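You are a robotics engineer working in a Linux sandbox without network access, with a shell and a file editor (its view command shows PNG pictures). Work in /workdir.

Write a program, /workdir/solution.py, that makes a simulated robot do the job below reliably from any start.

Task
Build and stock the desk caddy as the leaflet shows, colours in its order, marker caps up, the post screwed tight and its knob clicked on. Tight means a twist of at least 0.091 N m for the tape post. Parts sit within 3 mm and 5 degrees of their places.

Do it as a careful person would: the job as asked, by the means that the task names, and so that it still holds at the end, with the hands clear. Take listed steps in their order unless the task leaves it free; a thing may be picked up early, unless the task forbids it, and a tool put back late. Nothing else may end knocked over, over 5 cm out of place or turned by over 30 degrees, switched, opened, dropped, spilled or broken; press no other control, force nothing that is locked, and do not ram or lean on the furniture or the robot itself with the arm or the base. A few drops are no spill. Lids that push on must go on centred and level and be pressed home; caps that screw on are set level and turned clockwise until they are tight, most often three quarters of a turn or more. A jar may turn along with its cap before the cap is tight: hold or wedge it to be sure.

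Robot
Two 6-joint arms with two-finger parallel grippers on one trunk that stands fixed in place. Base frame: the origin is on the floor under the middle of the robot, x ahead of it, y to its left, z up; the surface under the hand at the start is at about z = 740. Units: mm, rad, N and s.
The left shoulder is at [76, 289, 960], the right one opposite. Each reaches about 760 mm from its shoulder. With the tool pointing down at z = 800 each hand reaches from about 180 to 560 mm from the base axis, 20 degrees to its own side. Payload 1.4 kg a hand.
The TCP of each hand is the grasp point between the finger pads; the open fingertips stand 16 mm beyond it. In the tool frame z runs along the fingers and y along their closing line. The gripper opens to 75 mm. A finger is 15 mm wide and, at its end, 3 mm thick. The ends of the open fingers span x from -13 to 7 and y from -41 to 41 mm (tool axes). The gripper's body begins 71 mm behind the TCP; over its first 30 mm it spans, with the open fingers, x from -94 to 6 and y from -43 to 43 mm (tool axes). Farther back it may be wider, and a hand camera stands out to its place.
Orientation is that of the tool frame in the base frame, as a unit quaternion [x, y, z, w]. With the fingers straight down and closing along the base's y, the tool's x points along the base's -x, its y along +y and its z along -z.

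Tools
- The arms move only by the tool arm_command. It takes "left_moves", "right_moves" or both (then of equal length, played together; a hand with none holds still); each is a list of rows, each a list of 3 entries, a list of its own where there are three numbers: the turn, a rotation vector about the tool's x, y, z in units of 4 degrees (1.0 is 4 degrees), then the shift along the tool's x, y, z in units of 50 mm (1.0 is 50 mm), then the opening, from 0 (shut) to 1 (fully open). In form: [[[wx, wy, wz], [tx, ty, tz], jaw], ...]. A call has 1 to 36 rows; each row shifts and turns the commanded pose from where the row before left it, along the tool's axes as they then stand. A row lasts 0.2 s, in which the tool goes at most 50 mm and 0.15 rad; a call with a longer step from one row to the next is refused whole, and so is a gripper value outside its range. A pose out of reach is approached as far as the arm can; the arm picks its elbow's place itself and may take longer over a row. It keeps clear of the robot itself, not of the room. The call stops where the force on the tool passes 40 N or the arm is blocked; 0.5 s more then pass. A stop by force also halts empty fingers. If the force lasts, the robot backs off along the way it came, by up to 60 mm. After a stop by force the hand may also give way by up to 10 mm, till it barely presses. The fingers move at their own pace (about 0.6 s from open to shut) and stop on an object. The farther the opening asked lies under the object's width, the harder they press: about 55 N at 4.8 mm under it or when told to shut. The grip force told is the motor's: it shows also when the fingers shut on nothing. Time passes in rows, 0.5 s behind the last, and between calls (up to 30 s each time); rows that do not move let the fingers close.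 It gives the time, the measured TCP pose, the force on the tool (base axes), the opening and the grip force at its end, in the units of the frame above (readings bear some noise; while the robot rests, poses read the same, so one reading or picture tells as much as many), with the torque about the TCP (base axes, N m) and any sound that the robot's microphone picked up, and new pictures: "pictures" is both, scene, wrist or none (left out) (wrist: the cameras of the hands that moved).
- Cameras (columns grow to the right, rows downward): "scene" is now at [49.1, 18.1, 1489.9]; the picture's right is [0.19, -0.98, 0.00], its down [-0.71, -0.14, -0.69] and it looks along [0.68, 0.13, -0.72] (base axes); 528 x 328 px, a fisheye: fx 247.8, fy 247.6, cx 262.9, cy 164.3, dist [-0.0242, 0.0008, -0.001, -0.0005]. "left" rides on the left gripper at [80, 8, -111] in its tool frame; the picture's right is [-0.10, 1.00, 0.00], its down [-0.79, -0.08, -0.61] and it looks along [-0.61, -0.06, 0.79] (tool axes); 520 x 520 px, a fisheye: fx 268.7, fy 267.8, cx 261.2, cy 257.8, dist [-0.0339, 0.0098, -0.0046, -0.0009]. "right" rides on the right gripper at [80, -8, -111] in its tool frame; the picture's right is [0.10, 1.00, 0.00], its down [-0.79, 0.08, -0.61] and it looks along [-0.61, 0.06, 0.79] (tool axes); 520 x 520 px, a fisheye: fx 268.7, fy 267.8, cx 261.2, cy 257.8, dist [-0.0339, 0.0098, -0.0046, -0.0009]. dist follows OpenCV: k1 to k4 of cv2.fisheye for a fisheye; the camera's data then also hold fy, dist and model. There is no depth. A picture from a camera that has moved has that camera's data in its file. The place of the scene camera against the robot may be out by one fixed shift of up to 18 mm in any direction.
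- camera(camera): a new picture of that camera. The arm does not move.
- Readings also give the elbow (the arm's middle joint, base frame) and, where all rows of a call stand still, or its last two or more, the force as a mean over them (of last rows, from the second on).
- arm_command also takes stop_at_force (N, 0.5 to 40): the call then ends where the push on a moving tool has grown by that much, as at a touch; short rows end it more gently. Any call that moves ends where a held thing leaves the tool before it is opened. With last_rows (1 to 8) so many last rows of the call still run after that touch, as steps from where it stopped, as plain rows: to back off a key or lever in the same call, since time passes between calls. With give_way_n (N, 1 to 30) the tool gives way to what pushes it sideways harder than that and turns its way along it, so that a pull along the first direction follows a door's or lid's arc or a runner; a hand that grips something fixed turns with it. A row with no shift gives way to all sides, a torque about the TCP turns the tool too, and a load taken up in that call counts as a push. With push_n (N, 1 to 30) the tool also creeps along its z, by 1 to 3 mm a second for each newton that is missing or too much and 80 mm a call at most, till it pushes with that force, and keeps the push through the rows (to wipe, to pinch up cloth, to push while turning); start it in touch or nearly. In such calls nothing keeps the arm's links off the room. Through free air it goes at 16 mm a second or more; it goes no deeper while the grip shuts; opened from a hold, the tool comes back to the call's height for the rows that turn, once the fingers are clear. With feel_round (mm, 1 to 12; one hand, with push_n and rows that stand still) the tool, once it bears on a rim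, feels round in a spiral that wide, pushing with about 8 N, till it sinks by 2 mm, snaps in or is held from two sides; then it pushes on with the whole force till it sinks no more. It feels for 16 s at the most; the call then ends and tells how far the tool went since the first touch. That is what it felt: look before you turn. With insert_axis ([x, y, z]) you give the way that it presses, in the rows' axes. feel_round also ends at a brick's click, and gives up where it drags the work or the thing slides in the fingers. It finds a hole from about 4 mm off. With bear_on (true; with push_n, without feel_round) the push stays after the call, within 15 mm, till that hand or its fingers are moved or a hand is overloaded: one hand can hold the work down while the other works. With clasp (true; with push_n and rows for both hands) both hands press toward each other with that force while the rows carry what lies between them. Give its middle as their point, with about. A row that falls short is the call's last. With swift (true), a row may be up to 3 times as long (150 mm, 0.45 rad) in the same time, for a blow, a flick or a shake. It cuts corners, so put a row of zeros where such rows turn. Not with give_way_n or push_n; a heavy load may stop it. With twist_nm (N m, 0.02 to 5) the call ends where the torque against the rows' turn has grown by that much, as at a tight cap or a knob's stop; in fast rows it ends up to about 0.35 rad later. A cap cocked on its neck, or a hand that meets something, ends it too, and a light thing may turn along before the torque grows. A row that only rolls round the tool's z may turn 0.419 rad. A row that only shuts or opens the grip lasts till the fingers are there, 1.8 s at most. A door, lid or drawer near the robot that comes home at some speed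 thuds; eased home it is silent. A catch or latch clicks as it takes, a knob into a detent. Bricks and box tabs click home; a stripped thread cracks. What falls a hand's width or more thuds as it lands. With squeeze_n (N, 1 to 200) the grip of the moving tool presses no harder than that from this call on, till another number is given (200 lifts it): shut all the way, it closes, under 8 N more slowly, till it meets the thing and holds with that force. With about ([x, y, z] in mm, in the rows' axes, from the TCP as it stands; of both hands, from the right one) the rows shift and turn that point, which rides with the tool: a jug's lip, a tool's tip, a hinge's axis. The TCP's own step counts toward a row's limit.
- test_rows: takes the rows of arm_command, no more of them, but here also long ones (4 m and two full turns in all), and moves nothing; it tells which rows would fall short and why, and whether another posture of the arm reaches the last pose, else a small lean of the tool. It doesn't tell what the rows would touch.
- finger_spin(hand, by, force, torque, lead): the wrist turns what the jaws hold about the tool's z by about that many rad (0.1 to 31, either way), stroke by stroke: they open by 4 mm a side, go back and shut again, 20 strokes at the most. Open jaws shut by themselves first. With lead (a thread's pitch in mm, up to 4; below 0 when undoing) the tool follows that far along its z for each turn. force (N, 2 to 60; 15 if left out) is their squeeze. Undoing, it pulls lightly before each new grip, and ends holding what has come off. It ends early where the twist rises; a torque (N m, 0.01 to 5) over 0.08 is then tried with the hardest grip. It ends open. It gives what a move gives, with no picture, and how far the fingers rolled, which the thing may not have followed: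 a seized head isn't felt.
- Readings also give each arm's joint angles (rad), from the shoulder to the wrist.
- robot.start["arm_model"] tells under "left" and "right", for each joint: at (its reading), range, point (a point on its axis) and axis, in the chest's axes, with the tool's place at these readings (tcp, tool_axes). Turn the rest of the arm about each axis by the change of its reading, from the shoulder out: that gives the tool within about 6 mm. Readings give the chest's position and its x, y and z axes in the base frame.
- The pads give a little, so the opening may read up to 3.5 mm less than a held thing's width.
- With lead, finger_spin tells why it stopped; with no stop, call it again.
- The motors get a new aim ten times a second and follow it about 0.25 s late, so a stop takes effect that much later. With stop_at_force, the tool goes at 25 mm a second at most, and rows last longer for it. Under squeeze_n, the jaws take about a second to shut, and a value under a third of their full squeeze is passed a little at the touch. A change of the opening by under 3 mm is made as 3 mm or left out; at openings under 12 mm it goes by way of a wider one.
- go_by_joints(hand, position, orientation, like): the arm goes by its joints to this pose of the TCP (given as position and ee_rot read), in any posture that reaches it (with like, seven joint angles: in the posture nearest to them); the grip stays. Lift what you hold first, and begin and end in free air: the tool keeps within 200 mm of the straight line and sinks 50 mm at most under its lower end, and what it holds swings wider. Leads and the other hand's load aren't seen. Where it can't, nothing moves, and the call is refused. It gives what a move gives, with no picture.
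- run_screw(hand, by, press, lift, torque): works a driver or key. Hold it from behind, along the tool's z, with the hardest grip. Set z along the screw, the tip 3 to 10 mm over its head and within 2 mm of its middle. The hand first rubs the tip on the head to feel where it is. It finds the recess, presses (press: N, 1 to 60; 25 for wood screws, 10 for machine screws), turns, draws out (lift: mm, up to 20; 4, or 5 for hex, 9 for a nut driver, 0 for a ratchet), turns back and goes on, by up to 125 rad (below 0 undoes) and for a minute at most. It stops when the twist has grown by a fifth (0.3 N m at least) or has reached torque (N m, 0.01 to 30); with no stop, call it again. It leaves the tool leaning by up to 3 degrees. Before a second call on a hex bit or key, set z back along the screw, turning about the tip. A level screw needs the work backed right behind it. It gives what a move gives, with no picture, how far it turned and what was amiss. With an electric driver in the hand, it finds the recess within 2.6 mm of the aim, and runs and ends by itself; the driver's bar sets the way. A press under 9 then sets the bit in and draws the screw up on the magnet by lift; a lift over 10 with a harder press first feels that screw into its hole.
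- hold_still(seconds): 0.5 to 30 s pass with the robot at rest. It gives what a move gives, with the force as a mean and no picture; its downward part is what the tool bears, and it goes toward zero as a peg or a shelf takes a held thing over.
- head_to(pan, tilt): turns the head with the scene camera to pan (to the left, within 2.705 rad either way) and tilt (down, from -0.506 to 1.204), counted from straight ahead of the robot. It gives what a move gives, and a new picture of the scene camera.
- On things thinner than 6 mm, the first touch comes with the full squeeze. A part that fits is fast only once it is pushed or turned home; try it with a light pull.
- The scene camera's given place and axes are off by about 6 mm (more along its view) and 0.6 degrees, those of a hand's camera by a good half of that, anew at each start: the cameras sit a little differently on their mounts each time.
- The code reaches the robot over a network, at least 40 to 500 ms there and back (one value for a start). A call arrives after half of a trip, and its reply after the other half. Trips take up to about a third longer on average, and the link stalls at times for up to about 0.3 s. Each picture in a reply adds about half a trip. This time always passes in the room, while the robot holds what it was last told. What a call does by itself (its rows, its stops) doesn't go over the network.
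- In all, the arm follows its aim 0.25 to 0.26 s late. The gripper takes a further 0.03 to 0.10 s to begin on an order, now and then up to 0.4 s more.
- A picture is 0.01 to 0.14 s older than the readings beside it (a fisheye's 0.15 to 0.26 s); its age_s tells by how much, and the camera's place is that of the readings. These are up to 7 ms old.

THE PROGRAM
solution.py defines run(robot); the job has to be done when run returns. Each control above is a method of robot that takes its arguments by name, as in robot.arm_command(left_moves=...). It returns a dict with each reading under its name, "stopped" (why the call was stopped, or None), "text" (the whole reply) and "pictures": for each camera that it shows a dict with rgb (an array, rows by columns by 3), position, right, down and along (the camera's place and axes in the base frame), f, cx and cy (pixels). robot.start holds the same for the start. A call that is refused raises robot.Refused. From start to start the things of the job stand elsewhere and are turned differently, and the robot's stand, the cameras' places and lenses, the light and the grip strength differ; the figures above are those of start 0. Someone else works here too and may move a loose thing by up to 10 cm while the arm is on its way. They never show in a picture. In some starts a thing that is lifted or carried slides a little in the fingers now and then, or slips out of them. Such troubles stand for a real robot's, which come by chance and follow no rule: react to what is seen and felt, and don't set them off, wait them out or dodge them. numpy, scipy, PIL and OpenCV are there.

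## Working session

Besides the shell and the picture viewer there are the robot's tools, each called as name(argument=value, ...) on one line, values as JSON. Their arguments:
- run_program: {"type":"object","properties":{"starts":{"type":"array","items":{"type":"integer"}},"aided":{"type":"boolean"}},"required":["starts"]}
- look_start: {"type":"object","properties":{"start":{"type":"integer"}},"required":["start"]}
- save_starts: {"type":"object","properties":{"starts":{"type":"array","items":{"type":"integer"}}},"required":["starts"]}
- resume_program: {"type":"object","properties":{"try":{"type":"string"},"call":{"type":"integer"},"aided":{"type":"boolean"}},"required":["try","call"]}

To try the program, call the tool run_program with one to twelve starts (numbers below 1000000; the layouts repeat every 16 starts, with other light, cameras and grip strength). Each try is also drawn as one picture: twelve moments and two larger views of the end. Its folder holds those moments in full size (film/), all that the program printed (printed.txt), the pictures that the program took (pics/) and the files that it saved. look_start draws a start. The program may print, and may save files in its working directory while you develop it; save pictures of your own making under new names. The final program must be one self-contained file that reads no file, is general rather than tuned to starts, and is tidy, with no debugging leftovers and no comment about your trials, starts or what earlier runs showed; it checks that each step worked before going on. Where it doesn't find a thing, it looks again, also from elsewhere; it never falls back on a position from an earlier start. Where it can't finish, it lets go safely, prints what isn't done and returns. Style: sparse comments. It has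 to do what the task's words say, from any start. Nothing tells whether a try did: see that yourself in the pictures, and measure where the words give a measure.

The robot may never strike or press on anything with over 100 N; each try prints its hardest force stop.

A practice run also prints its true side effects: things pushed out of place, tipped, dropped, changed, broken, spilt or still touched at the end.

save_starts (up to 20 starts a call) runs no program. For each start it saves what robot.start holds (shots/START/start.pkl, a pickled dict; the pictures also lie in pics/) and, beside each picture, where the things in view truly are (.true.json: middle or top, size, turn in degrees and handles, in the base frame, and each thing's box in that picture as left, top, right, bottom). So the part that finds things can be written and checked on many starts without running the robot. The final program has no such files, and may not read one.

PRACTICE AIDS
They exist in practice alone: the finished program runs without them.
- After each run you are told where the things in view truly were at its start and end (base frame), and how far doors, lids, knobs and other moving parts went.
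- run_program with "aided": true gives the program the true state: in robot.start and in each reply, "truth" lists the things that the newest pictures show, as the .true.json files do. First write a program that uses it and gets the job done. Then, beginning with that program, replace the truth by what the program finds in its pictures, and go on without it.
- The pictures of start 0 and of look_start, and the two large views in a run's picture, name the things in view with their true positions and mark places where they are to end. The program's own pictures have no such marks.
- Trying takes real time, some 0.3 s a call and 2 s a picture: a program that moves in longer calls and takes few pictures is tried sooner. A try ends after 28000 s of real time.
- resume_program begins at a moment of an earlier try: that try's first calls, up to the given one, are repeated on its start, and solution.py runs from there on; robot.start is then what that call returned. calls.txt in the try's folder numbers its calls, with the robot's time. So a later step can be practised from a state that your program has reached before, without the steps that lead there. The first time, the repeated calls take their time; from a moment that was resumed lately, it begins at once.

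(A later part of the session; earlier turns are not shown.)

```bash
cd /workdir; cat dev/src/j_lookout.py dev/src/k_handler.py
```

```text
# ---------------------------------------------------------------- keeping track of things

SURVEY = (((340, 430, 960), 10, 0, 0), ((470, 400, 960), -15, 22, 10), ((440, 170, 990), 15, 20, -10), ((330, 170, 950), -35, 0, 0))
LANDMARKS = ("leaflet", "base", "long rack", "cross rack", "marker rack", "plate")
LOOKOUTS = grid((300, 520), (-420, -140, 140, 420), [TABLE])
IN_RACK = loose(0.5, 0.1, 0.5, 0.3)
RACKS = {
    "long wall": ("long rack", "teal", grid([0], LONG_RACK, [RACK_FLOOR]), (11.3, "y")),
    "cross wall": ("cross rack", "cream", grid([0], CROSS_RACK, [RACK_FLOOR]), (11.0, "xy")),
    "marker": ("marker rack", PALETTES["marker"], grid(MARKER_RACK, [0], [RACK_FLOOR]), (30.3, "xy")),
}


class Site(namedtuple("Site", "parent local entries", defaults=[()])):
    """A place for a thing, on another or on the table. Its entries are the heights over it at which the thing
    has to find its way in, each with the directions in which the fit is close."""

    @property
    def top(self):
        return self.entries[0][0] if self.entries else 0.0

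    def pose(self):
        return self.local if self.parent is None else self.parent.pose() @ self.local

    def axes(self):
        return (np.eye(4) if self.parent is None else self.parent.pose()) @ frame(self.local[:3, 3])

    def off_by(self, offsets):
        """The poses of a thing that is off this place by some motions, given in upright axes."""
        return self.axes() @ offsets @ frame(R=self.local[:3, :3])

    def offset(self, thing):
        return inverse(self.axes()) @ thing.pose() @ frame(R=self.local[:3, :3].T)

    def raised(self, height):
        return Site(self.parent, shifted(self.local, height * Z), [(entry - height, way) for entry, way in self.entries])

    def turned(self, symmetry):
        return self._replace(local=self.local @ symmetry)

    def error(self, thing):
        """How far a thing is from here, in mm and degrees."""
        offsets = inverse(self.pose() @ SYMMETRIES[thing.kind]) @ thing.pose()
        offset = offsets[np.argmax(offsets[:, 0, 0])]
        tilt = angle_between(offset[:3, 2], Z) if len(offsets) > 2 else norm(rotvec(offset[:3, :3]))
        return norm(apply(offset, thing.shape.centre) - thing.shape.centre), tilt / DEG

    def holds(self, thing, mm=3.0, degrees=5.0):
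        return thing.known and np.all(np.less(self.error(thing), (mm, degrees)))


def seen(thing):
    """Whether the last picture shows a thing beyond doubt. Shade hides colours, but a groove has the edges of a wall."""
    match = thing.match
    if (match is None or match.share < 0.2) and any(seen(part) and part.match.count > 40 for part in thing.family()[1:]):
        return True
    return match is not None and match.fits and (match.colour > 0.08 or match.edges > 0.6 and thing.kind != "long wall")


class Lookout(Rig):
    def __init__(self, robot):
        super().__init__(robot)
        add, self.berths, self.table = self.world.add, {}, None
        for kind, colour in (("leaflet", "white"), ("base", "wood"), ("plate", "wood"), ("post", "wood"), ("knob", "teal"),
                             *[("memo", PALETTES["memo"])] * 2, *[("roll", PALETTES["roll"] + ("grey",))] * 4):
            add(kind, colour)
        for kind, (rack, colour, places, entry) in RACKS.items():
            rack = add(rack, "grey")
            self.berths[kind] = [Site(rack, frame(place) @ turn, [entry]) for place in places for turn in SPINS[::12 if kind == "long wall" else 24]]
            for place in places:
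                add(kind, colour, rack, frame(place), IN_RACK)
        self.base, rack = self.things("base")[0], self.things("long rack")[0]
        self.berths["cross wall"] += [Site(rack, frame(place), [(11.3, "y")]) for place in grid((-50, 50), LONG_RACK, [RACK_FLOOR])]

    def things(self, kind, colour=None):
        return [thing for thing in self.world.things if thing.kind == kind and colour in (None, thing.colour)]

    def look(self, arm=None):
        picture = super().look(arm)
        for thing in self.world.things:
            if thing.parent is None and thing.match and thing.match.share > 0.7:
                thing.misses = 0 if thing.match.fits or thing.match.colour > 0.3 else thing.misses + 1
                if thing.misses: note("    miss", thing, thing.match, thing.misses, "far", norm(thing.centre() - picture.eye))  #D
        return picture

    def survey(self):
        """Finds all things; gives the pictures taken."""
        for arm in self.arms:
            self.step_aside(arm)
        pictures = [self.look()]
        self.find_missing(pictures, LANDMARKS)
        self.world.look(pictures[0])
        self.mind_wall()
        for arm in self.arms:
            for view, arm.jaw in zip(SURVEY, (FULL_OPENING, 35, 35, FULL_OPENING)):
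                self.travel(arm, tool_pose(arm.side, *view))
                pictures.append(self.look(arm))
            self.step_aside(arm)
        if not self.find_missing(pictures, USUAL_RESTS):
            pictures += [picture for point in LOOKOUTS for picture in self.inspect(point, 1)]
            if not self.find_missing(pictures, USUAL_RESTS):
                raise Trouble("not found: " + ", ".join(thing.kind for thing in self.world.things if not thing.known))
        self.mind_wall()
        self.mind_edges()
        for thing in self.world.things:
            self.tell_ends(thing, pictures)
        search = Search(self.world, pictures)
        for kind, colours in PALETTES.items():
            search.name_colours(self.things(kind), colours)
        return pictures

    def mind_wall(self):
        """The leaflet's stand backs on the wall of the room."""
        leaflet = self.things("leaflet")[0]
        self.world.back_wall = leaflet.pose()[0, 3] + LEAFLET_DEPTH if leaflet.known else WORK_AREA[1][0] - 150

    def mind_edges(self):
        """The table is only known to reach as far as things rest on it."""
        places = [thing.centre()[:2] for thing in self.world.things]
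        self.table = np.min(places, 0) + 10, np.max(places, 0) - 10

    def tell_ends(self, thing, pictures):
        """Makes sure which end is which of a long wall, or of the post where it lies."""
        if thing.kind == "long wall" or thing.kind == "post" and thing.pose()[2, 2] < 0.7:
            if not Search(self.world, pictures).face_right(thing):
                Search(self.world, pictures + self.inspect(thing.centre(), 4)).face_right(thing)

    def find_missing(self, pictures, kinds):
        search = Search(self.world, pictures)
        for kind in sorted(kinds, key=(LANDMARKS + ("memo", "knob", "post", "roll")).index):
            if not all(thing.known for thing in self.things(kind)):
                search.find(self.things(kind))
                note("find", kind, np.array(search.last) * 100)  #D
        return all(thing.known for thing in self.world.things)

    def read_leaflet(self, pictures):
        """The order of the colours of each kind."""
        leaflet = self.things("leaflet")[0]
        for _ in range(3):
            search = Search(self.world, pictures)
            readings = {kind: search.read_order(leaflet, DRAWN[kind], colours) for kind, colours in PALETTES.items()}
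            note("leaflet", readings)  #D
            if min(clearness for _, clearness in readings.values()) > 0.1:
                return {kind: order for kind, (order, _) in readings.items()}
            pictures = pictures + self.inspect(apply(leaflet.pose() @ LEAFLET_PLANE, (20, 90, 0)))
        raise Trouble("the leaflet can't be read")

    def keep_track(self):
        """Follows up loose things that no longer show where they were."""
        self.look()
        for thing in self.world.present():
            if thing.parent is None and thing.misses >= 2:
                thing.loosen(loose(4, 0, 0, 3))
                self.inspect(thing.centre(), 1)
                note("check", thing, thing.match)  #D
                if not seen(thing):
                    try:
                        self.find_again(thing)
                    except Trouble:
                        thing.known, thing.misses = True, -1000

    def views(self, point, count, way=np.zeros(3)):
        """Free hands, and poses in which their cameras see a place from different sides, or along some way past the other hand."""
        turns = np.array([tool_pose(1, (0, 0, 0), yaw, lean) for yaw in range(-180, 180, 20) for lean in (0, 20, 40)])
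        options = []
        for arm in self.arms:
            if not arm.held:
                eye = arm.camera.local[:3, 3]
                tools = np.concatenate([shifted(turns, point - turns[:, :3, :3] @ (eye + far * unit((-0.3, 0, 0.95)))) for far in (270, 340)])
                eases, qs = ease(arm, tools)
                use = np.flatnonzero((eases > 0.1) & (tools[:, 2, 3] > TABLE + 140) & (arm.mishaps_at(tools) == 0))
                gaps = Obstacles(arm, other_arm=way.any()).gaps(qs[use], hand_solids(FULL_OPENING)) if len(use) else []
                for i in use[np.greater(gaps, 20)]:
                    sight = point - apply(tools[i], eye)
                    merit = eases[i] - norm(sight) / 150 + 5 * abs(unit(sight) @ way) + 3 * in_view(arm, tools[i], point)
                    options.append((merit, arm, tools[i], unit(sight)))
        chosen = []
        for _ in range(count if options else 0):
            chosen.append(max(options, key=lambda o: o[0] + 3 * min((norm(o[3] - c[3]) for c in chosen), default=0)))
        return sorted([view[1:3] for view in chosen], key=lambda view: view[0].side)

    def inspect(self, point, count=3):
        pictures = []
        for arm, tool in self.views(point, count):
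            arm.jaw = FULL_OPENING
            self.travel(arm, tool)
            pictures.append(self.look(arm))
        return pictures

    def find_again(self, thing, sites=()):
        """Looks for a thing that is not where it was: first near there, then all over the table."""
        last = np.append(thing.centre()[:2], TABLE + 20)
        stuck = [site.raised(height).pose() for site in sites for height in np.arange(site.top, 0, -10)]
        stuck += [shifted(thing.pose(), (TABLE + height - thing.lowest()) * Z) for height in range(0, 81, 8)]
        sites = [*sites, *self.berths.get(thing.kind, [])]
        pictures, thing.known = [], False
        for points, area in (([last], (last[:2] - 150, last[:2] + 150)), (LOOKOUTS, WORK_AREA)):
            for point in points:
                pictures += self.inspect(point, 3 if len(points) == 1 else 1)
            for arm in self.arms:
                self.step_aside(arm)
            pictures.append(self.look())
            search = Search(self.world, pictures)
            search.find_fallen(thing, area, [site.pose() for site in sites if site.parent.known], stuck)
            note("find again", thing, np.array(search.last), thing.known and thing.pose()[:3])  #D
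            if thing.known:
                self.tell_ends(thing, pictures)
                for site in sites:
                    if site.holds(thing):
                        thing.put(site.parent, site.local, loose(1, 1.5, 1.5, 1.5))
                return
        raise Trouble(f"the {thing} is nowhere to be seen")
# ---------------------------------------------------------------- taking, carrying and setting down

SQUEEZE = {"long wall": 200, "cross wall": 200, "plate": 30, "post": 200, "knob": 200, "roll": 15, "memo": 15, "marker": 40}
SPARE, LEEWAY, OVER, HOVER = 12.0, {"memo": 2, "marker": 2, "post": 4}, 4.0, 14.0
WAYS, ROCKING = {"x": np.array([1, 0.35, 0]), "y": np.array([0.35, 1, 0]), "xy": np.array([1, 1, 0])}, {"plate": 4 * DEG}
GRIP_PLAY = np.array([1, 0.15, 1, 0.25 * DEG, 1.5 * DEG, 0.25 * DEG])
SLIDING = GRIP_PLAY * (1, 0, 1, 0, 1, 0)
Plan = namedtuple("Plan", "score grasp arm thing stopover takes", defaults=[None, None])


def circling(radii):
    return np.resize(spokes(8), (len(radii), 3)) * radii[:, None]


class Handler(Lookout):
    def lift_of(self, thing):
        """How far a thing has to be lifted to be free."""
        P = Obstacles(self.arms[0], [thing], other_arm=False).points
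        around = cKDTree(apply(thing.pose(), thing.shape.skin)[:, :2]).query(P[:, :2], distance_upper_bound=3)[0] < 3
        return 28 + np.clip(P[around, 2].max(initial=0) - thing.lowest(), 0, 80)

    def source(self, arm, thing):
        return Station(arm, thing, thing.pose(), self.lift_of(thing))

    def target(self, arm, thing, site):
        return Station(arm, thing, site.pose(), site.top + OVER + HOVER, SPARE)

    def on_free_spots(self, thing, poses):
        """Some poses of a thing, moved to handy spots on the table where they have room, the best first."""
        others = Obstacles(self.arms[0], thing.family(), other_arm=False).points
        others = cKDTree(others[others[:, 2] < TABLE + 100, :2])
        spots = np.clip(grid(np.arange(270, 520, 15), np.arange(-440, 441, 20)), *self.table)
        room = others.query(spots)[0] - thing.shape.radius
        inside = np.minimum(spots - self.table[0], self.table[1] - spots).min(1)
        merit = np.minimum(room, 70) + np.minimum(inside, 30) - 0.2 * np.abs(np.min([norm(spots - shoulder(side)[:2]) for side in (1, -1)], 0) - 320)
        merit[room < 20 - 0.4 * thing.shape.radius] = -np.inf
        for _ in range(8):
            if merit.max() > -np.inf:
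                spot = spots[np.argmax(merit)]
                merit[norm(spots - spot) < 90] = -np.inf
                for pose in poses:
                    pose = shifted(pose, np.append(spot - apply(pose, thing.shape.centre)[:2], 0))
                    if others.query(apply(pose, thing.shape.skin)[:, :2])[0].min() > 20:
                        yield pose

    def stopovers(self, thing):
        """Free places where a thing can stand to be taken anew."""
        if thing.kind in RACKS:
            others = cKDTree(np.concatenate([apply(t.pose(), t.shape.skin) for t in self.world.things if t.kind in RACKS and t is not thing]))
            return [site for site in self.berths[thing.kind] if others.query(apply(site.pose(), thing.shape.skin))[0].min() > 10]
        poses = [turn @ rest for rest, turns in USUAL_RESTS[thing.kind] for turn in SPINS[:max(round(turns[-1] / (15 * DEG)), 1):3]]
        return [Site(None, pose) for pose in self.on_free_spots(thing, poses)]

    def plans(self, things, site):
        """Ways to get one of some like things to a site, the plainest first: in one go, by a stopover, from hand to hand."""
        kind, loaded = things[0].kind, [arm for arm in self.arms if arm.held in things]
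        targets = {arm: self.target(arm, things[0], site) for arm in self.arms}
        sources = [self.source(arm, thing) for arm, thing in product(self.arms, () if loaded else things)]
        direct = [Plan(*best_grasp([source, targets[source.arm]], GRASPS[kind]), source.arm, source.thing) for source in sources]
        yield [plan for plan in direct if plan.score > 0.6]
        ends = {arm: target.priced(GRASPS[kind]) for arm, target in targets.items()}
< truncated lines 274-284 >
...other(arm), takes[self.other(arm)])) for arm, thing, grasps in starts]
        return [Plan(meeting.score, meeting.given, arm, thing, None, takes[self.other(arm)]) for arm, thing, meeting in meetings if meeting]

    @staticmethod
    def onward(thing, stopover, ends, beat=-np.inf):
        """How well a thing can be taken from a stopover with one of the grasps that suit its site."""
        return max(best_grasp([Station(arm, thing, stopover.pose(), 28 + stopover.top)], grasps, beat)[0] for arm, grasps in ends.items())

    def plan(self, things, site):
        for plans in self.plans(things, site):
            if any(plan.grasp for plan in plans):
                return max(plans, key=lambda plan: plan.score)
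        things[0].known = any(arm.held is things[0] for arm in self.arms)
        self.forget_mishaps()
        raise Trouble(f"no hand can bring the {things[0]}")

    def detours(self, arm, thing, grasps, site, ends, least):
        """Ever better plans that lead to a stopover from where the thing can go on with some least score."""
        best, hope = -np.inf, max((1 - grasp.cost for takes in ends.values() for grasp in takes), default=-np.inf)
        stopovers = self.stopovers(thing) if grasps and hope > least else []
        ways = [norm(s.pose()[:2, 3] - [thing.pose()[:2, 3], site.pose()[:2, 3]]).sum() / 600 for s in stopovers]
        for way, stopover in sorted(zip(ways, stopovers), key=lambda pair: pair[0]):
            score, grasp = best_grasp([self.target(arm, thing, stopover)], grasps, max(least - 1.2, best + way - hope))
            onward = self.onward(thing, stopover, ends, max(least, best + way - score)) if grasp else -np.inf
            if onward > least and score + onward - way > best:
                best = score + onward - way
                yield Plan(best, grasp, arm, thing, stopover)

    def hold_of(self, arm):
        return arm.grasp._replace(tool=inverse(arm.held.local), slack=3.5, cost=0.0)

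    def fetch(self, things, site, afresh):
        """Gets one of some like things into a hand so that it can go to a site; gives the hand, and the site turned to suit it."""
        for attempt in range(6):
            for arm in self.arms:
                reach = arm.held in things and (attempt or not afresh) and self.target(arm, arm.held, site).reach(self.hold_of(arm))
                if reach:
                    return arm, site.turned(reach.symmetry)
            _, grasp, arm, thing, stopover, takes = plan = self.plan(things, site)
            note("plan", thing, arm.name, plan.score, "lean", np.degrees(np.arccos(-grasp.tool[2, 2])), grasp.tool[:3, 3], stopover and stopover.pose()[:3, 3], "HANDOVER" * bool(takes))  #D
            if not arm.held:
                self.pick(arm, thing, grasp)
            if takes:
                self.hand_over(arm, takes)
            reach = stopover and self.target(arm, thing, stopover).reach(self.hold_of(arm))
            if reach:
                self.lower(arm, stopover.turned(reach.symmetry))
                self.release(arm, stopover.turned(reach.symmetry))
        raise Trouble(f"the {things[0]} can't be had the right way")

    def hand_over(self, giver, grasps):
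        """Passes a thing to the other hand, which takes it with one of some grasps."""
        thing, taker = giver.held, self.other(giver)
        meeting = best_meeting(giver, thing, [self.hold_of(giver)], taker, grasps)
        if not meeting:
            raise Trouble(f"the {thing} can't be passed on")
        self.travel(giver, meeting.pose @ inverse(thing.local))
        self.loosen_grip(giver, 2)
        self.watch_load(giver, self.look(giver))
        thing.local, taker.jaw = thing.local @ meeting.symmetry, meeting.taken.opening
        tool = thing.pose() @ meeting.taken.tool
        self.travel(taker, tool @ frame(-BACK_OFF * Z), alone=False)
        self.grab(taker, thing, meeting.taken, -tool[:3, 2], 0.2)
        giver.held = None
        self.set_jaw(giver, giver.grasp.opening)
        self.line(giver, giver.pose() @ frame(-BACK_OFF * Z), 8)
        self.loosen_grip(taker, 3)
        self.watch_load(taker, self.look(taker))
        note("  taken", thing.match, "width", taker.width, twist(thing.local @ meeting.taken.tool) / loose(1, 1, 1, 1))  #D

    def sight(self, arm, thing, spread):
        """Checks in a new picture where a thing is."""
        root = thing.root()
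        root.loosen(spread)
        picture = self.look(arm)
        for body, wider in ((root, loose(10, 1, 0, 8)), (thing, loose(2, 2, 4, 2)))[:1 + (thing.kind in GRASPS)]:
            if not seen(thing):
                self.world.seek(picture, body, wider)
        note("  sight", thing, thing.match)  #D
        if not seen(thing):
            lost = thing if seen(root) else root
            lost.known = root.parent is not None
            raise Trouble(f"the {lost} is not where it was")
        return picture

    def watch_load(self, arm, picture):
        """Finds a held thing anew if it has slid in the fingers."""
        thing, before = arm.held, arm.held.local
        for scale in (3, 10):
            if thing.match and not thing.match.fits:
                self.world.seek(picture, thing, scale * SLIDING + 2 * GRIP_PLAY, PAD, 0.85)
                note("  seek load", scale, thing.match, twist(thing.local @ inverse(before)) / loose(1, 1, 1, 1))  #D
        slide = twist(thing.local @ inverse(before))
        if norm(slide[:3]) > 5 or norm(slide[3:]) > 6 * DEG:
            raise Trouble(f"the {thing} has slid in the fingers")

    def second_look(self, arm):
        """Shows a held thing to the other hand: a turn between the pads is seen far better from the side."""
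        thing, before = arm.held, arm.held.local
        self.travel(arm, tool_pose(arm.side, *SHOWING))
        for viewer, tool in self.views(thing.centre(), 1, arm.pose()[:3, 1]):
            viewer.jaw = FULL_OPENING
            self.travel(viewer, tool, alone=False)
            thing.loosen(4 * SLIDING, PAD)
            picture = self.look(viewer)
            if not seen(thing):
                self.world.seek(picture, thing, 12 * SLIDING, PAD)
            note("  second look", thing.match, twist(thing.local @ inverse(before)) / loose(1, 1, 1, 1))  #D

    def pick(self, arm, thing, grasp):
        lift, reach = self.lift_of(thing), self.source(arm, thing).reach(grasp)
        thing.local, arm.jaw = thing.local @ reach.symmetry, grasp.opening
        self.travel(arm, shifted(reach.tool, lift * Z))
        self.grab(arm, thing, grasp, Z, 1)
        self.line(arm, shifted(arm.pose(), lift * Z), 8)
        self.loosen_grip(arm, 4 if grasp.skew.any() else 1.5)
        self.watch_load(arm, self.look(arm))
        note("  held", thing.match, "width", arm.width, twist(thing.local @ grasp.tool) / loose(1, 1, 1, 1))  #D

    def grab(self, arm, thing, grasp, away, doubt):
        """Closes in on a thing by sight, against a direction, and grips it."""
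        self.sight(arm, thing, doubt * loose(4, 0.5, 0, 3))
        self.line(arm, shifted(thing.pose() @ before_shutting(grasp), 12 * away), 8)
        self.sight(arm, thing, loose(0.7, 0.3, 0, 0.3))
        self.settle(arm, thing.pose() @ before_shutting(grasp))
        note("  at grasp", twist(inverse(thing.pose() @ grasp.tool) @ arm.pose()) / loose(1, 1, 1, 1))  #D
        self.shut_on(arm, thing, grasp)
        local = inverse(arm.pose()) @ thing.pose() @ before_shutting(grasp) @ inverse(grasp.tool)
        pad = apply(local, apply(grasp.tool, PAD))
        local = shifted(turned(local, np.cross(local[:3, :3] @ grasp.tool[:3, 1], Y), pad), -pad[1] * Y)
        thing.root().loosen(loose(2, 0, 0, 1.5))
        thing.put(arm, local, np.zeros(6))
        arm.held, arm.grasp = thing, grasp

    def shut_on(self, arm, thing, grasp):
        self.set_jaw(arm, 0, SQUEEZE[thing.kind])
        note("  width", arm.width, "grip", arm.grip)  #D
        if not -4.2 < arm.width - grasp.width < 2.5:
            self.set_jaw(arm, grasp.opening)
            thing.known = thing.root().parent is not None
            raise Trouble(f"the {thing} is not in the grip")

    def loosen_grip(self, arm, scale):
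        """Allows for a held thing having slid and turned between the pads."""
        arm.held.loosen(scale * GRIP_PLAY, PAD)

    def guide(self, arm, site, offsets):
        """Moves the held thing through poses that are given as offsets from its site."""
        if not self.trace(arm, site.off_by(np.array(offsets)) @ inverse(arm.held.local), free=False):
            raise Trouble(f"the {arm.held} has met something")

    def approach(self, arm, site, offset):
        """Brings the held thing to a pose over its site, by sight."""
        thing = arm.held
        self.travel(arm, site.off_by(shifted(offset, HOVER * Z)) @ inverse(thing.local))
        for scale in (1, 0.15):
            self.loosen_grip(arm, 2 * scale)
            self.watch_load(arm, self.sight(arm, site.parent, scale * loose(4, 1, 0.1, 3)) if site.parent else self.look(arm))
            note("  approach", thing.match, twist(inverse(offset) @ site.offset(arm.held)) / loose(1, 1, 1, 1), "grip", twist(thing.local @ arm.grasp.tool) / loose(1, 1, 1, 1))  #D
            self.line(arm, site.off_by(offset) @ inverse(thing.local), 6)
        note("  ready", twist(inverse(offset) @ site.offset(arm.held)) / loose(1, 1, 1, 1))  #D

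    def report(self, arm, site, tag):  #D
        note("  " + tag, twist(site.offset(arm.held)) / loose(1, 1, 1, 1), "force", arm.force)  #D

    def descend(self, arm, site, height):
        """Takes the held thing straight down to a height over its site, in stages, and wiggles it where it sticks."""
        now = site.offset(arm.held)[2, 3]
        for stage in np.array_split(np.append(np.arange(now - 4, height, -4), height), int(abs(now - height) / 22) + 1):
            wiggles = [circling(radius * np.sin(np.linspace(0.3, np.pi, 17))) + stage[-1] * Z for radius in (1.2, 2)]
            for offsets in [np.outer(stage, Z), *wiggles]:
                self.guide(arm, site, [frame(offset) for offset in offsets])
                note("  stage", stage[-1], site.offset(arm.held)[:3, 3], arm.force)  #D
                if site.offset(arm.held)[2, 3] < max(stage[-1], 0) + 5:
                    break
            else:
                raise Trouble(f"the {arm.held} is held up")

    def enter(self, arm, site, entry, way, stance=np.eye(4), point=np.zeros(3)):
        """Lowers a point of the held thing past a height, circling so that it finds its way; each try sets in at another spot."""
        def height():
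            return (apply(site.offset(arm.held), point) - apply(stance, point))[2]
        swing, top = np.sin(np.linspace(0.3, np.pi, 17)), min(height(), entry + 2)
        for k in range(14):
            if height() < entry - min(4, entry / 2):
                return
            offsets = WAYS[way] * (0.9 * np.sqrt(k) * spin(2, 2.4 * k) @ X + circling(min(1.3 + 0.2 * k, 2.6) * swing))
            tilts = -WAYS[way][[1, 0, 2]] * circling(ROCKING.get(arm.held.kind, 0) * (k > 0) * swing)
            poses = shifted(np.array([turned(stance, tilt, point) for tilt in tilts]), offsets + np.outer(np.linspace(top, entry - 8, 17), Z))
            self.guide(arm, site, np.r_[poses[[0, 0] * (k > 0)], poses])
            note("  entry", entry, apply(site.offset(arm.held), point) - apply(stance, point), arm.force)  #D
            top = max(height(), entry) + 2.5
        raise Trouble(f"the {arm.held} does not go in")

    def lower(self, arm, site, press=3.5):
        """Takes the held thing to a site and lowers it in."""
        self.approach(arm, site, frame((site.top + OVER) * Z))
        for entry, way in site.entries:
            if site.offset(arm.held)[2, 3] > entry + 7:
                self.descend(arm, site, entry + 2)
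            self.enter(arm, site, entry, way)
        self.descend(arm, site, -press)
        self.report(arm, site, "down")  #D

    def check_seat(self, arm, site):
        if site.parent:
            site.parent.loosen(loose(3, 0, 0, 1.5))
        self.loosen_grip(arm, 1.5)
        self.watch_load(arm, self.look(arm))
        self.report(arm, site, "seen")  #D
        if not site.holds(arm.held, 7, 5) or arm.held.match and not arm.held.match.fits and self.attempt < 4:
            raise Trouble(f"the {arm.held} does not sit right")

    def release(self, arm, site):
        thing = arm.held
        self.relax(arm)
        arm.held = None
        thing.put(site.parent, site.local, loose(1, 1.5, 1, 1) if site.parent else loose(1, 0.15, 0.1, 1))
        thing.root().loosen(loose(2, 0, 0, 1))
        self.set_jaw(arm, min(FULL_OPENING, arm.grasp.width + SPARE))
        self.line(arm, shifted(arm.pose(), 40 * Z), 8)
        try:
            self.sight(arm, thing, loose(0.5, 0, 0, 0.3))
        except Trouble:
            thing.known = False
            raise
        note("  released", twist(inverse(site.pose()) @ thing.pose()) / loose(1, 1, 1, 1))  #D

    def recover(self):
        """Takes the hands out of touch with whatever they were working on."""
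        for arm in self.arms:
            if arm.pose()[2, 3] < TABLE + 210 and not self.is_aside(arm):
                self.relax(arm)
                if not arm.held and not arm.jaw:
                    self.set_jaw(arm, min(FULL_OPENING, arm.width + 15))
                low = arm.held.lowest() if arm.held else arm.pose()[2, 3] - 16
                tools = np.array([shifted(arm.pose(), h * Z) for h in np.arange(0, max(TABLE + 100 - low, 20), 6)])
                self.trace(arm, tools[:1 + np.cumprod(ease(arm, tools[1:])[0] > -0.15).sum()], free=False)

    def let_go(self, arm, neatly):
        """Sets a held thing down wherever there is room."""
        for site in self.stopovers(arm.held) if neatly else ():
            reach = self.target(arm, arm.held, site).reach(self.hold_of(arm))
            if reach:
                self.lower(arm, site.turned(reach.symmetry))
                return self.release(arm, site.turned(reach.symmetry))
        self.lay_down(arm)

    def lay_down(self, arm):
        """Lowers a held thing, turned as it is, to the table at a free spot."""
        thing = arm.held
        for pose in self.on_free_spots(thing, SPINS[::3] @ shifted(thing.pose(), (TABLE + 2 - thing.lowest()) * Z)):
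            tool = pose @ inverse(thing.local)
            eases, qs = ease(arm, np.array([tool, shifted(tool, 40 * Z)]))
            if eases.min() > 0 and Obstacles(arm, other_arm=False).gaps(qs, hand_solids(FULL_OPENING)).min() > 0:
                self.travel(arm, shifted(tool, 40 * Z))
                self.line(arm, tool, 6, free=False)
                arm.held, thing.parent, thing.local, thing.known = None, None, pose, False
                self.set_jaw(arm, FULL_OPENING)
                return self.line(arm, shifted(tool, 40 * Z), 8)
        raise Trouble(f"there is no place for the {thing}")
```

```bash
cd /workdir; ls dev/old/src_049 dev/old | head -40; cat dev/src/h_plan.py
```

```text
dev/old:
j_job_v1.py
solution_039.py
solution_049.py
src_036
src_037
src_038
src_039
src_041b
src_044
src_047b
src_049
src_stones

dev/old/src_049:
# ---------------------------------------------------------------- clearance, paths and grasps

PAD, BACK_OFF = np.array([0.0, 0, 7]), 45.0
SPINS = np.array([flat(0, 0, 0, a) for a in np.arange(24) * np.pi / 12])
SYMMETRIES = {"long wall": SPINS[:1], "cross wall": SPINS[::12], "plate": SPINS[::12], "memo": SPINS[::12], "base": SPINS[:1],
              "post": SPINS, "knob": SPINS, "roll": SPINS, "marker": SPINS}
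Grasp = namedtuple("Grasp", "tool width opening cost slack skew", defaults=[0.0, np.zeros(3)])
Reach = namedtuple("Reach", "score tool symmetry")
Meeting = namedtuple("Meeting", "score given taken symmetry pose")


class Trouble(Exception):
    """A step has not worked; it may be tried again."""


def pinches(closing, up, width, spare, points, leans, flips=(1,), lean_cost=0.5):
    """Grasps across an axis at some points (x, y, z and a cost), leaning about that axis by so many degrees."""
    grasps = []
    for (*point, cost), lean, flip in product(points, leans, flips):
        z, y = rot(closing, lean * DEG) @ -up, flip * closing
        R = np.array([np.cross(y, z), y, z]).T
        grasps.append(Grasp(frame(point - R @ PAD, R), width, min(FULL_OPENING, width + spare), cost + lean_cost * min(abs(lean) / 45, 1.5) ** 1.5))
    return grasps


def awkward(grasps, variants):
    """Grasps for tight spots: shallower, with another opening, less room, or askew by some degrees about the thing's axes."""
    return [g._replace(tool=g.tool @ frame(-back * Z), opening=opening, slack=slack, skew=sign * np.multiply(skew, DEG),
                       cost=g.cost + 0.5 + norm(skew) / 40 + back / 15 + slack / 3)
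            for g, (back, opening, skew), slack in product(grasps, variants, (0.0, 3.0)) for sign in (1, -1)[:1 + any(skew)]]


def by_the_edges(height, places):
    """Grasps for a wall that lies flat, with the very tips of the fingers."""
    return [grasp._replace(slack=slack, cost=grasp.cost + slack / 3) for side, slack in product((1, -1), (2.0, 5.0)) for grasp in pinches(
        Z, side * Y, height, 16, [(x, 7.6 * side, height / 2, 0) for x in places], range(-45, 46, 15), (1, -1), 1.0)]


def before_shutting(grasp):
    """The tool's pose against the thing at first; a thing that is taken askew turns as the jaws shut."""
    return turned(grasp.tool, grasp.skew, apply(grasp.tool, PAD)) if grasp.skew.any() else grasp.tool


LEANS, ALL_ROUND, SQUARE = [*range(-50, 51, 10), -45, 45], [*range(-180, 180, 10), -135, -45, 45, 135], (0, 0, 0)
GRASPS = {
    "long wall": pinches(Y, Z, 5, 20, [(x, 0, WALL_TOP - 13, abs(x) / 60) for x in (-38, -6, 3, 15, 30, 50)], LEANS, (1, -1)),
    "cross wall": pinches(Y, Z, 5, 18, [(0, 0, 55, 0), (-13, 0, 54, 0.3), (13, 0, 54, 0.3)], LEANS),
    "plate": pinches(Y, Z, 55.4, 20, [(x, 0, 16, abs(x) / 50) for x in (-30, -15, 0, 15, 30)], LEANS, lean_cost=0.8),
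    "memo": pinches(Y, Z, 41.6, 24, [(0, 0, 71, 0)], LEANS) + pinches(X, Z, 20.7, 24, [(0, 0, 71, 0.2), (0, 0, 76, 0.6)], LEANS),
    "post": pinches(Y, Z, 2 * POST_RADIUS, 24, [(0, 0, z, 0) for z in (24, 38, 52)], ALL_ROUND, lean_cost=0.2),
    "knob": pinches(Y, Z, 2 * KNOB_RADIUS, 24, [(0, 0, 11, 0), (0, 0, 12, 0.1), (0, 0, 13.5, 0.3)], LEANS),
    "roll": pinches(Y, Z, 42, 24, [(0, 0, 11.5, 0), (0, 0, 13.5, 0.2)], LEANS),
    "marker": pinches(Y, Z, 2 * MARKER_RADIUS, 20, [(0, 0, 108, 0), (0, 0, 92, 0.3), (0, 0, 78, 0.6)], LEANS),
}
AWKWARD = {
    "long wall": by_the_edges(WALL_TOP, (-38, -8, 15, 40)),
    "cross wall": by_the_edges(65.8, (-12, 0, 12)),
    "plate": awkward(GRASPS["plate"], [(0, 75, (roll, 0, yaw)) for yaw in (0, 12, 24) for roll in (0, 7, -7)[:2 + bool(yaw)]])
    + awkward(pinches(Y, Z, 55.4, 0, [(x, 0, z, 0) for x, z in ((-30, 5), (0, 5), (30, 5), (-35, 11), (35, 11))], ALL_ROUND), [(0, 75, SQUARE)]),
    "memo": [grasp for axis, width in ((Y, 41.6), (X, 20.7)) for grasp in awkward(
        pinches(axis, Z, width, 0, [(0, 0, z, 0) for z in (20, 45, 68)], ALL_ROUND), [(back, width + 20, SQUARE) for back in (0, 4)])],
    "post": awkward(GRASPS["post"], [(5, 41, SQUARE), (0, 52, 15 * X), (5, 48, 15 * X), (4, 60, 30 * X)]),
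    "knob": awkward(pinches(Y, Z, 2 * KNOB_RADIUS, 0, [(0, 0, z, 0) for z in (7, 12)], ALL_ROUND), [(0, 55, SQUARE), (4, 49, SQUARE), (4, 49, 7 * Z)]),
    "roll": awkward(pinches(Y, Z, 42, 0, [(0, 0, z, 0) for z in (8, 12.5)], ALL_ROUND), [(0, 60, SQUARE), (4, 53, SQUARE), (4, 53, 7 * Z)]),
    "marker": awkward(pinches(Y, Z, 2 * MARKER_RADIUS, 0, [(0, 0, z, 0) for z in (45, 70, 98)], ALL_ROUND), [(back, 30, SQUARE) for back in (4, 6.5)]),
}
GRASPS = {kind: grasps + [grasp._replace(slack=2.5, cost=grasp.cost + 1.4) for grasp in grasps] for kind, grasps in GRASPS.items()}
SCREWING = pinches(Y, Z, 2 * POST_RADIUS, 24, [(0, 0, 52, 0)], range(-40, 41, 10), lean_cost=1.5)


def ease(arm, tools):
    """How comfortably an arm reaches poses: 1 at best, negative if it doesn't; and the readings there."""
    q, spare = arm.joints_to(tools)
    room = np.minimum(q - JOINT_LOW, JOINT_HIGH - q) - (0.04, 0.04, 0.04, 0.04, 0.25, 0.05)
    return np.minimum(np.minimum((spare - 7) / 30, room.min(-1) / 0.25), 1), q


def mast_gap(P):
    return norm(P[..., :2] - MAST) - 70


def trunk_gap(side, P):
    """How far points are from the robot's deck and mast and from the arm's own shoulder."""
    beyond = np.stack([P[..., 0], np.abs(P[..., 1]), P[..., 2]], -1) - DECK_CORNER
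    return np.min([norm(np.maximum(beyond, 0)) + np.minimum(beyond.max(-1), 0), mast_gap(P), norm(P[..., :2] - shoulder(side)[:2]) - 68], 0)


def in_view(arm, tool, point):
    return not DECK.hides(apply(tool, arm.camera.local[:3, 3]), point[None], 5.0)[0]


def hand_solids(width):
    """The hand's convex bodies, each with its pose in the tool's axes and the room that it needs."""
    fingers = [(solid, frame(sign * width / 2 * Y), room) for kind, sign in (("left finger", -1), ("right finger", 1))
               for solid, room in zip(SHAPES[kind].solids, (1.0, 1.5, 3.0))]
    return fingers + [(solid, np.eye(4), 5.0) for solid in SHAPES["palm"].solids]


def carried(thing, local):
    return [(solid, local, 0.0) for solid in thing.shape.solids]


class Obstacles:
    """What one arm may hit, as points."""

    def __init__(self, arm, without=(), more=(), other_arm=True):
        self.arm, world = arm, arm.world
        holders = (None,) + (tuple(a for a in world.arms if a is not arm) if other_arm else ())
        clouds = [apply(t.pose(), t.shape.skin) for t in world.things if t.root().parent in holders and t not in without]
        clouds += [apply(pose, solid.coat) for other in holders[1:] for _, solid, pose in other.solids()]
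        self.points = np.concatenate([[-1e3 * X], *clouds, *more])
        self.tree = cKDTree(self.points)

    def room_gap(self, P):
        return np.minimum(P[..., 2] - TABLE, self.arm.world.back_wall - P[..., 0])

    def gaps(self, qs, solids, enough=25.0):
        """How far the arm stays from everything at each set of readings, beyond the room that it needs."""
        arm = self.arm
        tools, balls, (readings, joints, _) = arm.true_pose(qs), arm.balls(qs), linkage(arm.side, qs)
        gaps = np.min([self.tree.query(balls)[0], self.room_gap(balls), mast_gap(balls)], (0, 2)) - BALL_RADIUS - 5
        gaps = np.minimum(np.minimum(gaps, enough), trunk_gap(arm.side, joints[:, 4]) - 65 - arm.berth)
        for solid, local, room in solids:
            near = trunk_gap(arm.side, apply(readings @ local, solid.centre[None])[:, 0]) - solid.radius - arm.berth < gaps
            gaps[near] = np.minimum(gaps[near], trunk_gap(arm.side, apply(readings[near] @ local, solid.coat)).min(1) - arm.berth)
            poses = tools @ local
            gaps = np.minimum(gaps, self.room_gap(apply(poses, solid.points)).min(1) - room)
            centres = apply(poses, solid.centre[None])[:, 0]
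            for i in np.flatnonzero(self.tree.query(centres)[0] - solid.radius - room < gaps):
                near = self.points[self.tree.query_ball_point(centres[i], solid.radius + room + max(gaps[i], 0))]
                gaps[i] = min(gaps[i], solid.distance(apply(inverse(poses[i]), near)).min(initial=np.inf) - room)
        return gaps


def joint_line(arm, a, b, stride=35.0):
    """Readings from a (left out) to b, each a row's way from the last."""
    tools = linkage(arm.side, np.linspace(a, b, 9))[0]
    steps = np.array([twist(inverse(A) @ B) for A, B in zip(tools, tools[1:])])
    count = int(8 * max(norm(steps[:, :3]).max() / stride, norm(steps[:, 3:]).max() / (stride / 290))) + 1
    return np.linspace(a, b, count + 1)[1:]


def plan_path(arm, goal, solids):
    """Readings that lead from the present ones to a goal in a wide berth, or None."""
    obstacles, rng, start = Obstacles(arm), arm.world.rng, arm.angles()
    ends = np.array([start, goal])
    at_ends, end_points = np.minimum(obstacles.gaps(ends, solids), 12), arm.true_pose(ends)[:, :3, 3]

    def raised(q, height):
        tool = arm.true_pose(q)
        inward = unit((shoulder(arm.side) - tool[:3, 3]) * (1, 1, 0))
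        eases, qs = ease(arm, np.array([shifted(tool, h * (Z + t * inward)) for h in (height, height / 2) for t in (0, 0.3, 0.8, -0.4)]))
        return qs[eases > 0][0] if height and eases.max() > 0 else q

    def escape(q, urge):
        """Small steps up and out of a tight spot."""
        way = [q]
        for _ in range(14):
            tries = np.clip(way[-1] + 0.07 * unit(rng.normal(size=(40, 6))), JOINT_LOW + 0.05, JOINT_HIGH - 0.05)
            tries = tries[joints_for(arm.side, linkage(arm.side, tries)[0])[1] > 6]
            if len(tries):
                way.append(tries[np.argmax(obstacles.gaps(tries, solids, 30) + urge * arm.true_pose(tries)[:, 2, 3])])
        return way[::2]

    def routes():
        heights = sorted(product((0, 50, 110, 180), repeat=2), key=sum)
        for a, b in heights:
            yield [start, raised(start, a), raised(goal, b), goal]
        for urge in (0.3, 0.1, 0.03, 0.2):
            out, back = escape(start, urge), escape(goal, urge)[::-1]
            for a, b in heights:
                yield [*out, raised(out[-1], a), raised(back[0], b), *back]
            for _ in range(15):
                a, b = raised(out[-1], rng.uniform(0, 150)), raised(back[0], rng.uniform(0, 150))
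                yield [*out, a, np.clip((a + b) / 2 + rng.normal(size=6) * 0.45, JOINT_LOW + 0.1, JOINT_HIGH - 0.1), b, *back]

    hand = np.concatenate([apply(local, solid.points) for solid, local, _ in solids])
    end_lows, least, best = apply(arm.true_pose(ends), hand)[..., 2].min(1), np.inf, None
    for count, stops in enumerate(routes()):
        legs = [(a, b) for a, b in zip(stops, stops[1:]) if a is not b]
        fine = [joint_line(arm, a, b, 18.0) for a, b in legs]
        tools, gaps = arm.true_pose(np.concatenate(fine)), obstacles.gaps(np.concatenate(fine), solids)
        away, aside = (norm((tools[:, None, :3, 3] - end_points)[..., :n]) for n in (3, 2))
        too_low = np.minimum((end_lows + 0.8 * aside - 15).min(1), TABLE + 85) - apply(tools, hand)[..., 2].min(1)
        shortfall = max((np.minimum((at_ends - 1.5 + 0.2 * away).min(1), 22) - gaps).max(), 0.2 * too_low.max())
        if shortfall < least and (gaps > np.minimum((np.minimum(at_ends, 0.6 * at_ends) - 1.5 + 0.06 * away).min(1), 10)).all():
            rooms = [part.min() for part in np.split(gaps, np.cumsum([len(line) for line in fine])[:-1])]
            least, best = shortfall, np.concatenate([joint_line(arm, *leg, np.clip(14 + 2 * room, 14, 35)) for leg, room in zip(legs, rooms)])
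        if least <= (0 if count < 15 else 6 if count < 31 else 1e3):
            break
    return best


class Station:
    """How one arm can have its hand on a thing that is at a certain pose, coming from above."""

    def __init__(self, arm, thing, pose, lift, spare=None):
        self.arm, self.thing, self.pose, self.lift, self.spare = arm, thing, pose, lift, spare
        self.symmetries = SYMMETRIES[thing.kind]
        self.rated = {}

    @cached_property
    def obstacles(self):
        return Obstacles(self.arm, [self.thing], [apply(self.pose, self.thing.shape.skin)], other_arm=False)

    def eases(self, grasps):
        """For each grasp and each way round the ease of reaching, the readings from low to high, and the tool's pose."""
        tools = [before_shutting(grasp) if self.spare is None else grasp.tool for grasp in grasps]
        tools = self.pose @ self.symmetries @ np.array(tools)[:, None]
        down = tools[..., 2, 2] < -0.45
        eases, qs = np.full(down.shape, -1.0), np.zeros(down.shape + (3, 6))
        found, qs[down] = ease(self.arm, np.stack([shifted(tools[down], t * self.lift * Z) for t in (0, 0.5, 1)], 1))
        eases[down] = found.min(1) - 2 * (self.arm.mishaps_at(shifted(tools[down], self.lift * Z)) >= 2)
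        return eases + [[grasp.slack / 20] for grasp in grasps], qs, tools

    def reach(self, grasp):
        """The best way to have a grasp here, or None."""
        if id(grasp) not in self.rated:
            (eases, qs, tools), best = (a[0] for a in self.eases([grasp])), None
            solids = hand_solids(grasp.opening if self.spare is None else min(FULL_OPENING, grasp.width + self.spare))
            for i in np.argsort(-eases):
                if eases[i] <= 0 or (best and best.score >= eases[i] - 0.05):
                    break
                if all(self.obstacles.gaps(q[None], solids, 1.0)[0] > -grasp.slack for q in qs[i]):
                    hidden = not in_view(self.arm, tools[i], apply(self.pose, self.thing.shape.centre))
                    score = eases[i] - 0.08 * (6 - self.roominess(qs[i, :1], solids)) - 0.6 * hidden
                    if not best or score > best.score:
                        best = Reach(score, tools[i], self.symmetries[i])
            self.rated[id(grasp)] = (grasp, best)
        return self.rated[id(grasp)][1]

    def priced(self, grasps):
        """The grasps that can be had here, each the cheaper the better it suits."""
        usable = [grasp for grasp, eases in zip(grasps, self.eases(grasps)[0]) if eases.max() > 0 and self.reach(grasp)]
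        return [grasp._replace(cost=grasp.cost - self.reach(grasp).score) for grasp in usable]

    def roominess(self, qs, solids):
        return self.obstacles.gaps(qs, solids[1:3] + solids[4:], 6.0)[0]


def best_grasp(stations, grasps, beat=-np.inf):
    """The grasp that suits one arm best at all of its stations, with its score, if that beats a given one."""
    best = (-np.inf, None)
    if not grasps:
        return best
    eases = np.array([station.eases(grasps)[0].max(1) for station in stations])
    hopes = np.where(eases.min(0) > 0, eases.sum(0) - [grasp.cost for grasp in grasps], -np.inf)
    for i in np.argsort(-hopes):
        if hopes[i] <= max(best[0], beat):
            break
        if all(station.reach(grasps[i]) for station in stations):
            score = sum(station.reach(grasps[i]).score for station in stations) - grasps[i].cost
            best = max(best, (score, grasps[i]), key=lambda b: b[0])
    return best


def hands_apart(given, taken, tool):
    """The gap between two hands on one thing, the second with a pose in the first one's axes."""
    first = [apply(local, solid.coat) for width in (given.width, given.opening) for solid, local, _ in hand_solids(width)]
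    P = apply(inverse(tool), np.concatenate(first))
    return min(solid.distance(P - local[:3, 3]).min() for width in (taken.width, taken.opening) for solid, local, _ in hand_solids(width))


def best_meeting(giver, thing, givens, taker, takens):
    """The best pair of grasps, and a pose of the thing in the air, for passing it from one hand to the other; or None."""
    rng, pairs, best = giver.world.rng, [], None
    for given, taken in product(sorted(givens, key=lambda grasp: grasp.cost)[:40], takens):
        angles = np.arccos(np.clip((SYMMETRIES[thing.kind] @ taken.tool)[:, :3, 2] @ given.tool[:3, 2], -1, 1)) / DEG
        pairs += [(given.cost + taken.cost + abs(angle - 105) / 50 + rng.random() / 2, given, taken, symmetry)
                  for angle, symmetry in zip(angles, SYMMETRIES[thing.kind]) if 55 < angle < 170]
    stances = np.array([frame(rng.uniform((300, -70, 890), (520, 70, 1020)), rot(rng.uniform((-0.5, -1.2, -0.5), (0.5, 0.3, 0.5)), 1.0)) for _ in range(400)])
    obstacles = [Obstacles(arm, [thing], other_arm=False) for arm in (giver, taker)]
    for cost, given, taken, symmetry in sorted(pairs, key=lambda pair: pair[0])[:2500]:
        if best and best.score > 1.5 - cost:
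            break
        tools = np.array([given.tool, symmetry @ taken.tool])
        up, left = -unit(tools[:, :3, 2].sum(0)), giver.side * unit(tools[1, :3, 2] - tools[0, :3, 2])
        poses = stances @ inverse(frame(tools[:, :3, 3].mean(0), np.array([np.cross(left, up), left, up]).T))
        eases, qs = zip(*(ease(arm, poses @ np.array([tool, tool @ frame(-BACK_OFF * Z)])[:, None]) for arm, tool in zip((giver, taker), tools)))
        eases = np.min(eases, (0, 1))
        i = np.argmax(eases)
        if eases[i] > 0.15 and (gap := hands_apart(given, taken, inverse(tools[0]) @ tools[1])) > 3:
            solids = hand_solids(FULL_OPENING) + carried(thing, inverse(given.tool)), hand_solids(FULL_OPENING)
            score = eases[i] + min(gap, 10) / 10 - cost
            if (not best or score > best.score) and min(o.gaps(q[:, i], s).min() for o, q, s in zip(obstacles, qs, solids)) > 15:
                best = Meeting(score, given, taken, symmetry, poses[i])
    return best


def best_arc(arms, post):
    """The hand and the grasp with which a standing post is best turned, and the tool's poses about its foot, clockwise."""
    turns, options, foot = spin(2, -np.arange(0, 360, 5) * DEG), [], post.pose()[:3, 3]
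    for arm in arms:
        obstacles = Obstacles(arm, [post], other_arm=False)
        for grasp in SCREWING:
            tools = np.array([frame(R=R) for R in turns]) @ grasp.tool
            eases, qs = ease(arm, shifted(tools, foot))
            eases[ease(arm, shifted(tools, foot + 35 * Z))[0] < 0] = 0
            for i in np.flatnonzero(eases > 0.15):
                eases[i] *= obstacles.gaps(qs[i:i + 1], hand_solids(grasp.opening), 5.0)[0] > 3
            for first, count in product(range(len(turns)), (6, 9, 12, 15, 18, 21)):
                arc = (first + np.arange(count + 1)) % len(turns)
                if eases[arc].min() > 0.15:
                    options.append((np.log(count) + eases[arc].min() - grasp.cost, arm, grasp, tools[arc]))
    if not options:
        raise Trouble("no hand can turn the post")
    return max(options, key=lambda option: option[0])[1:]
```

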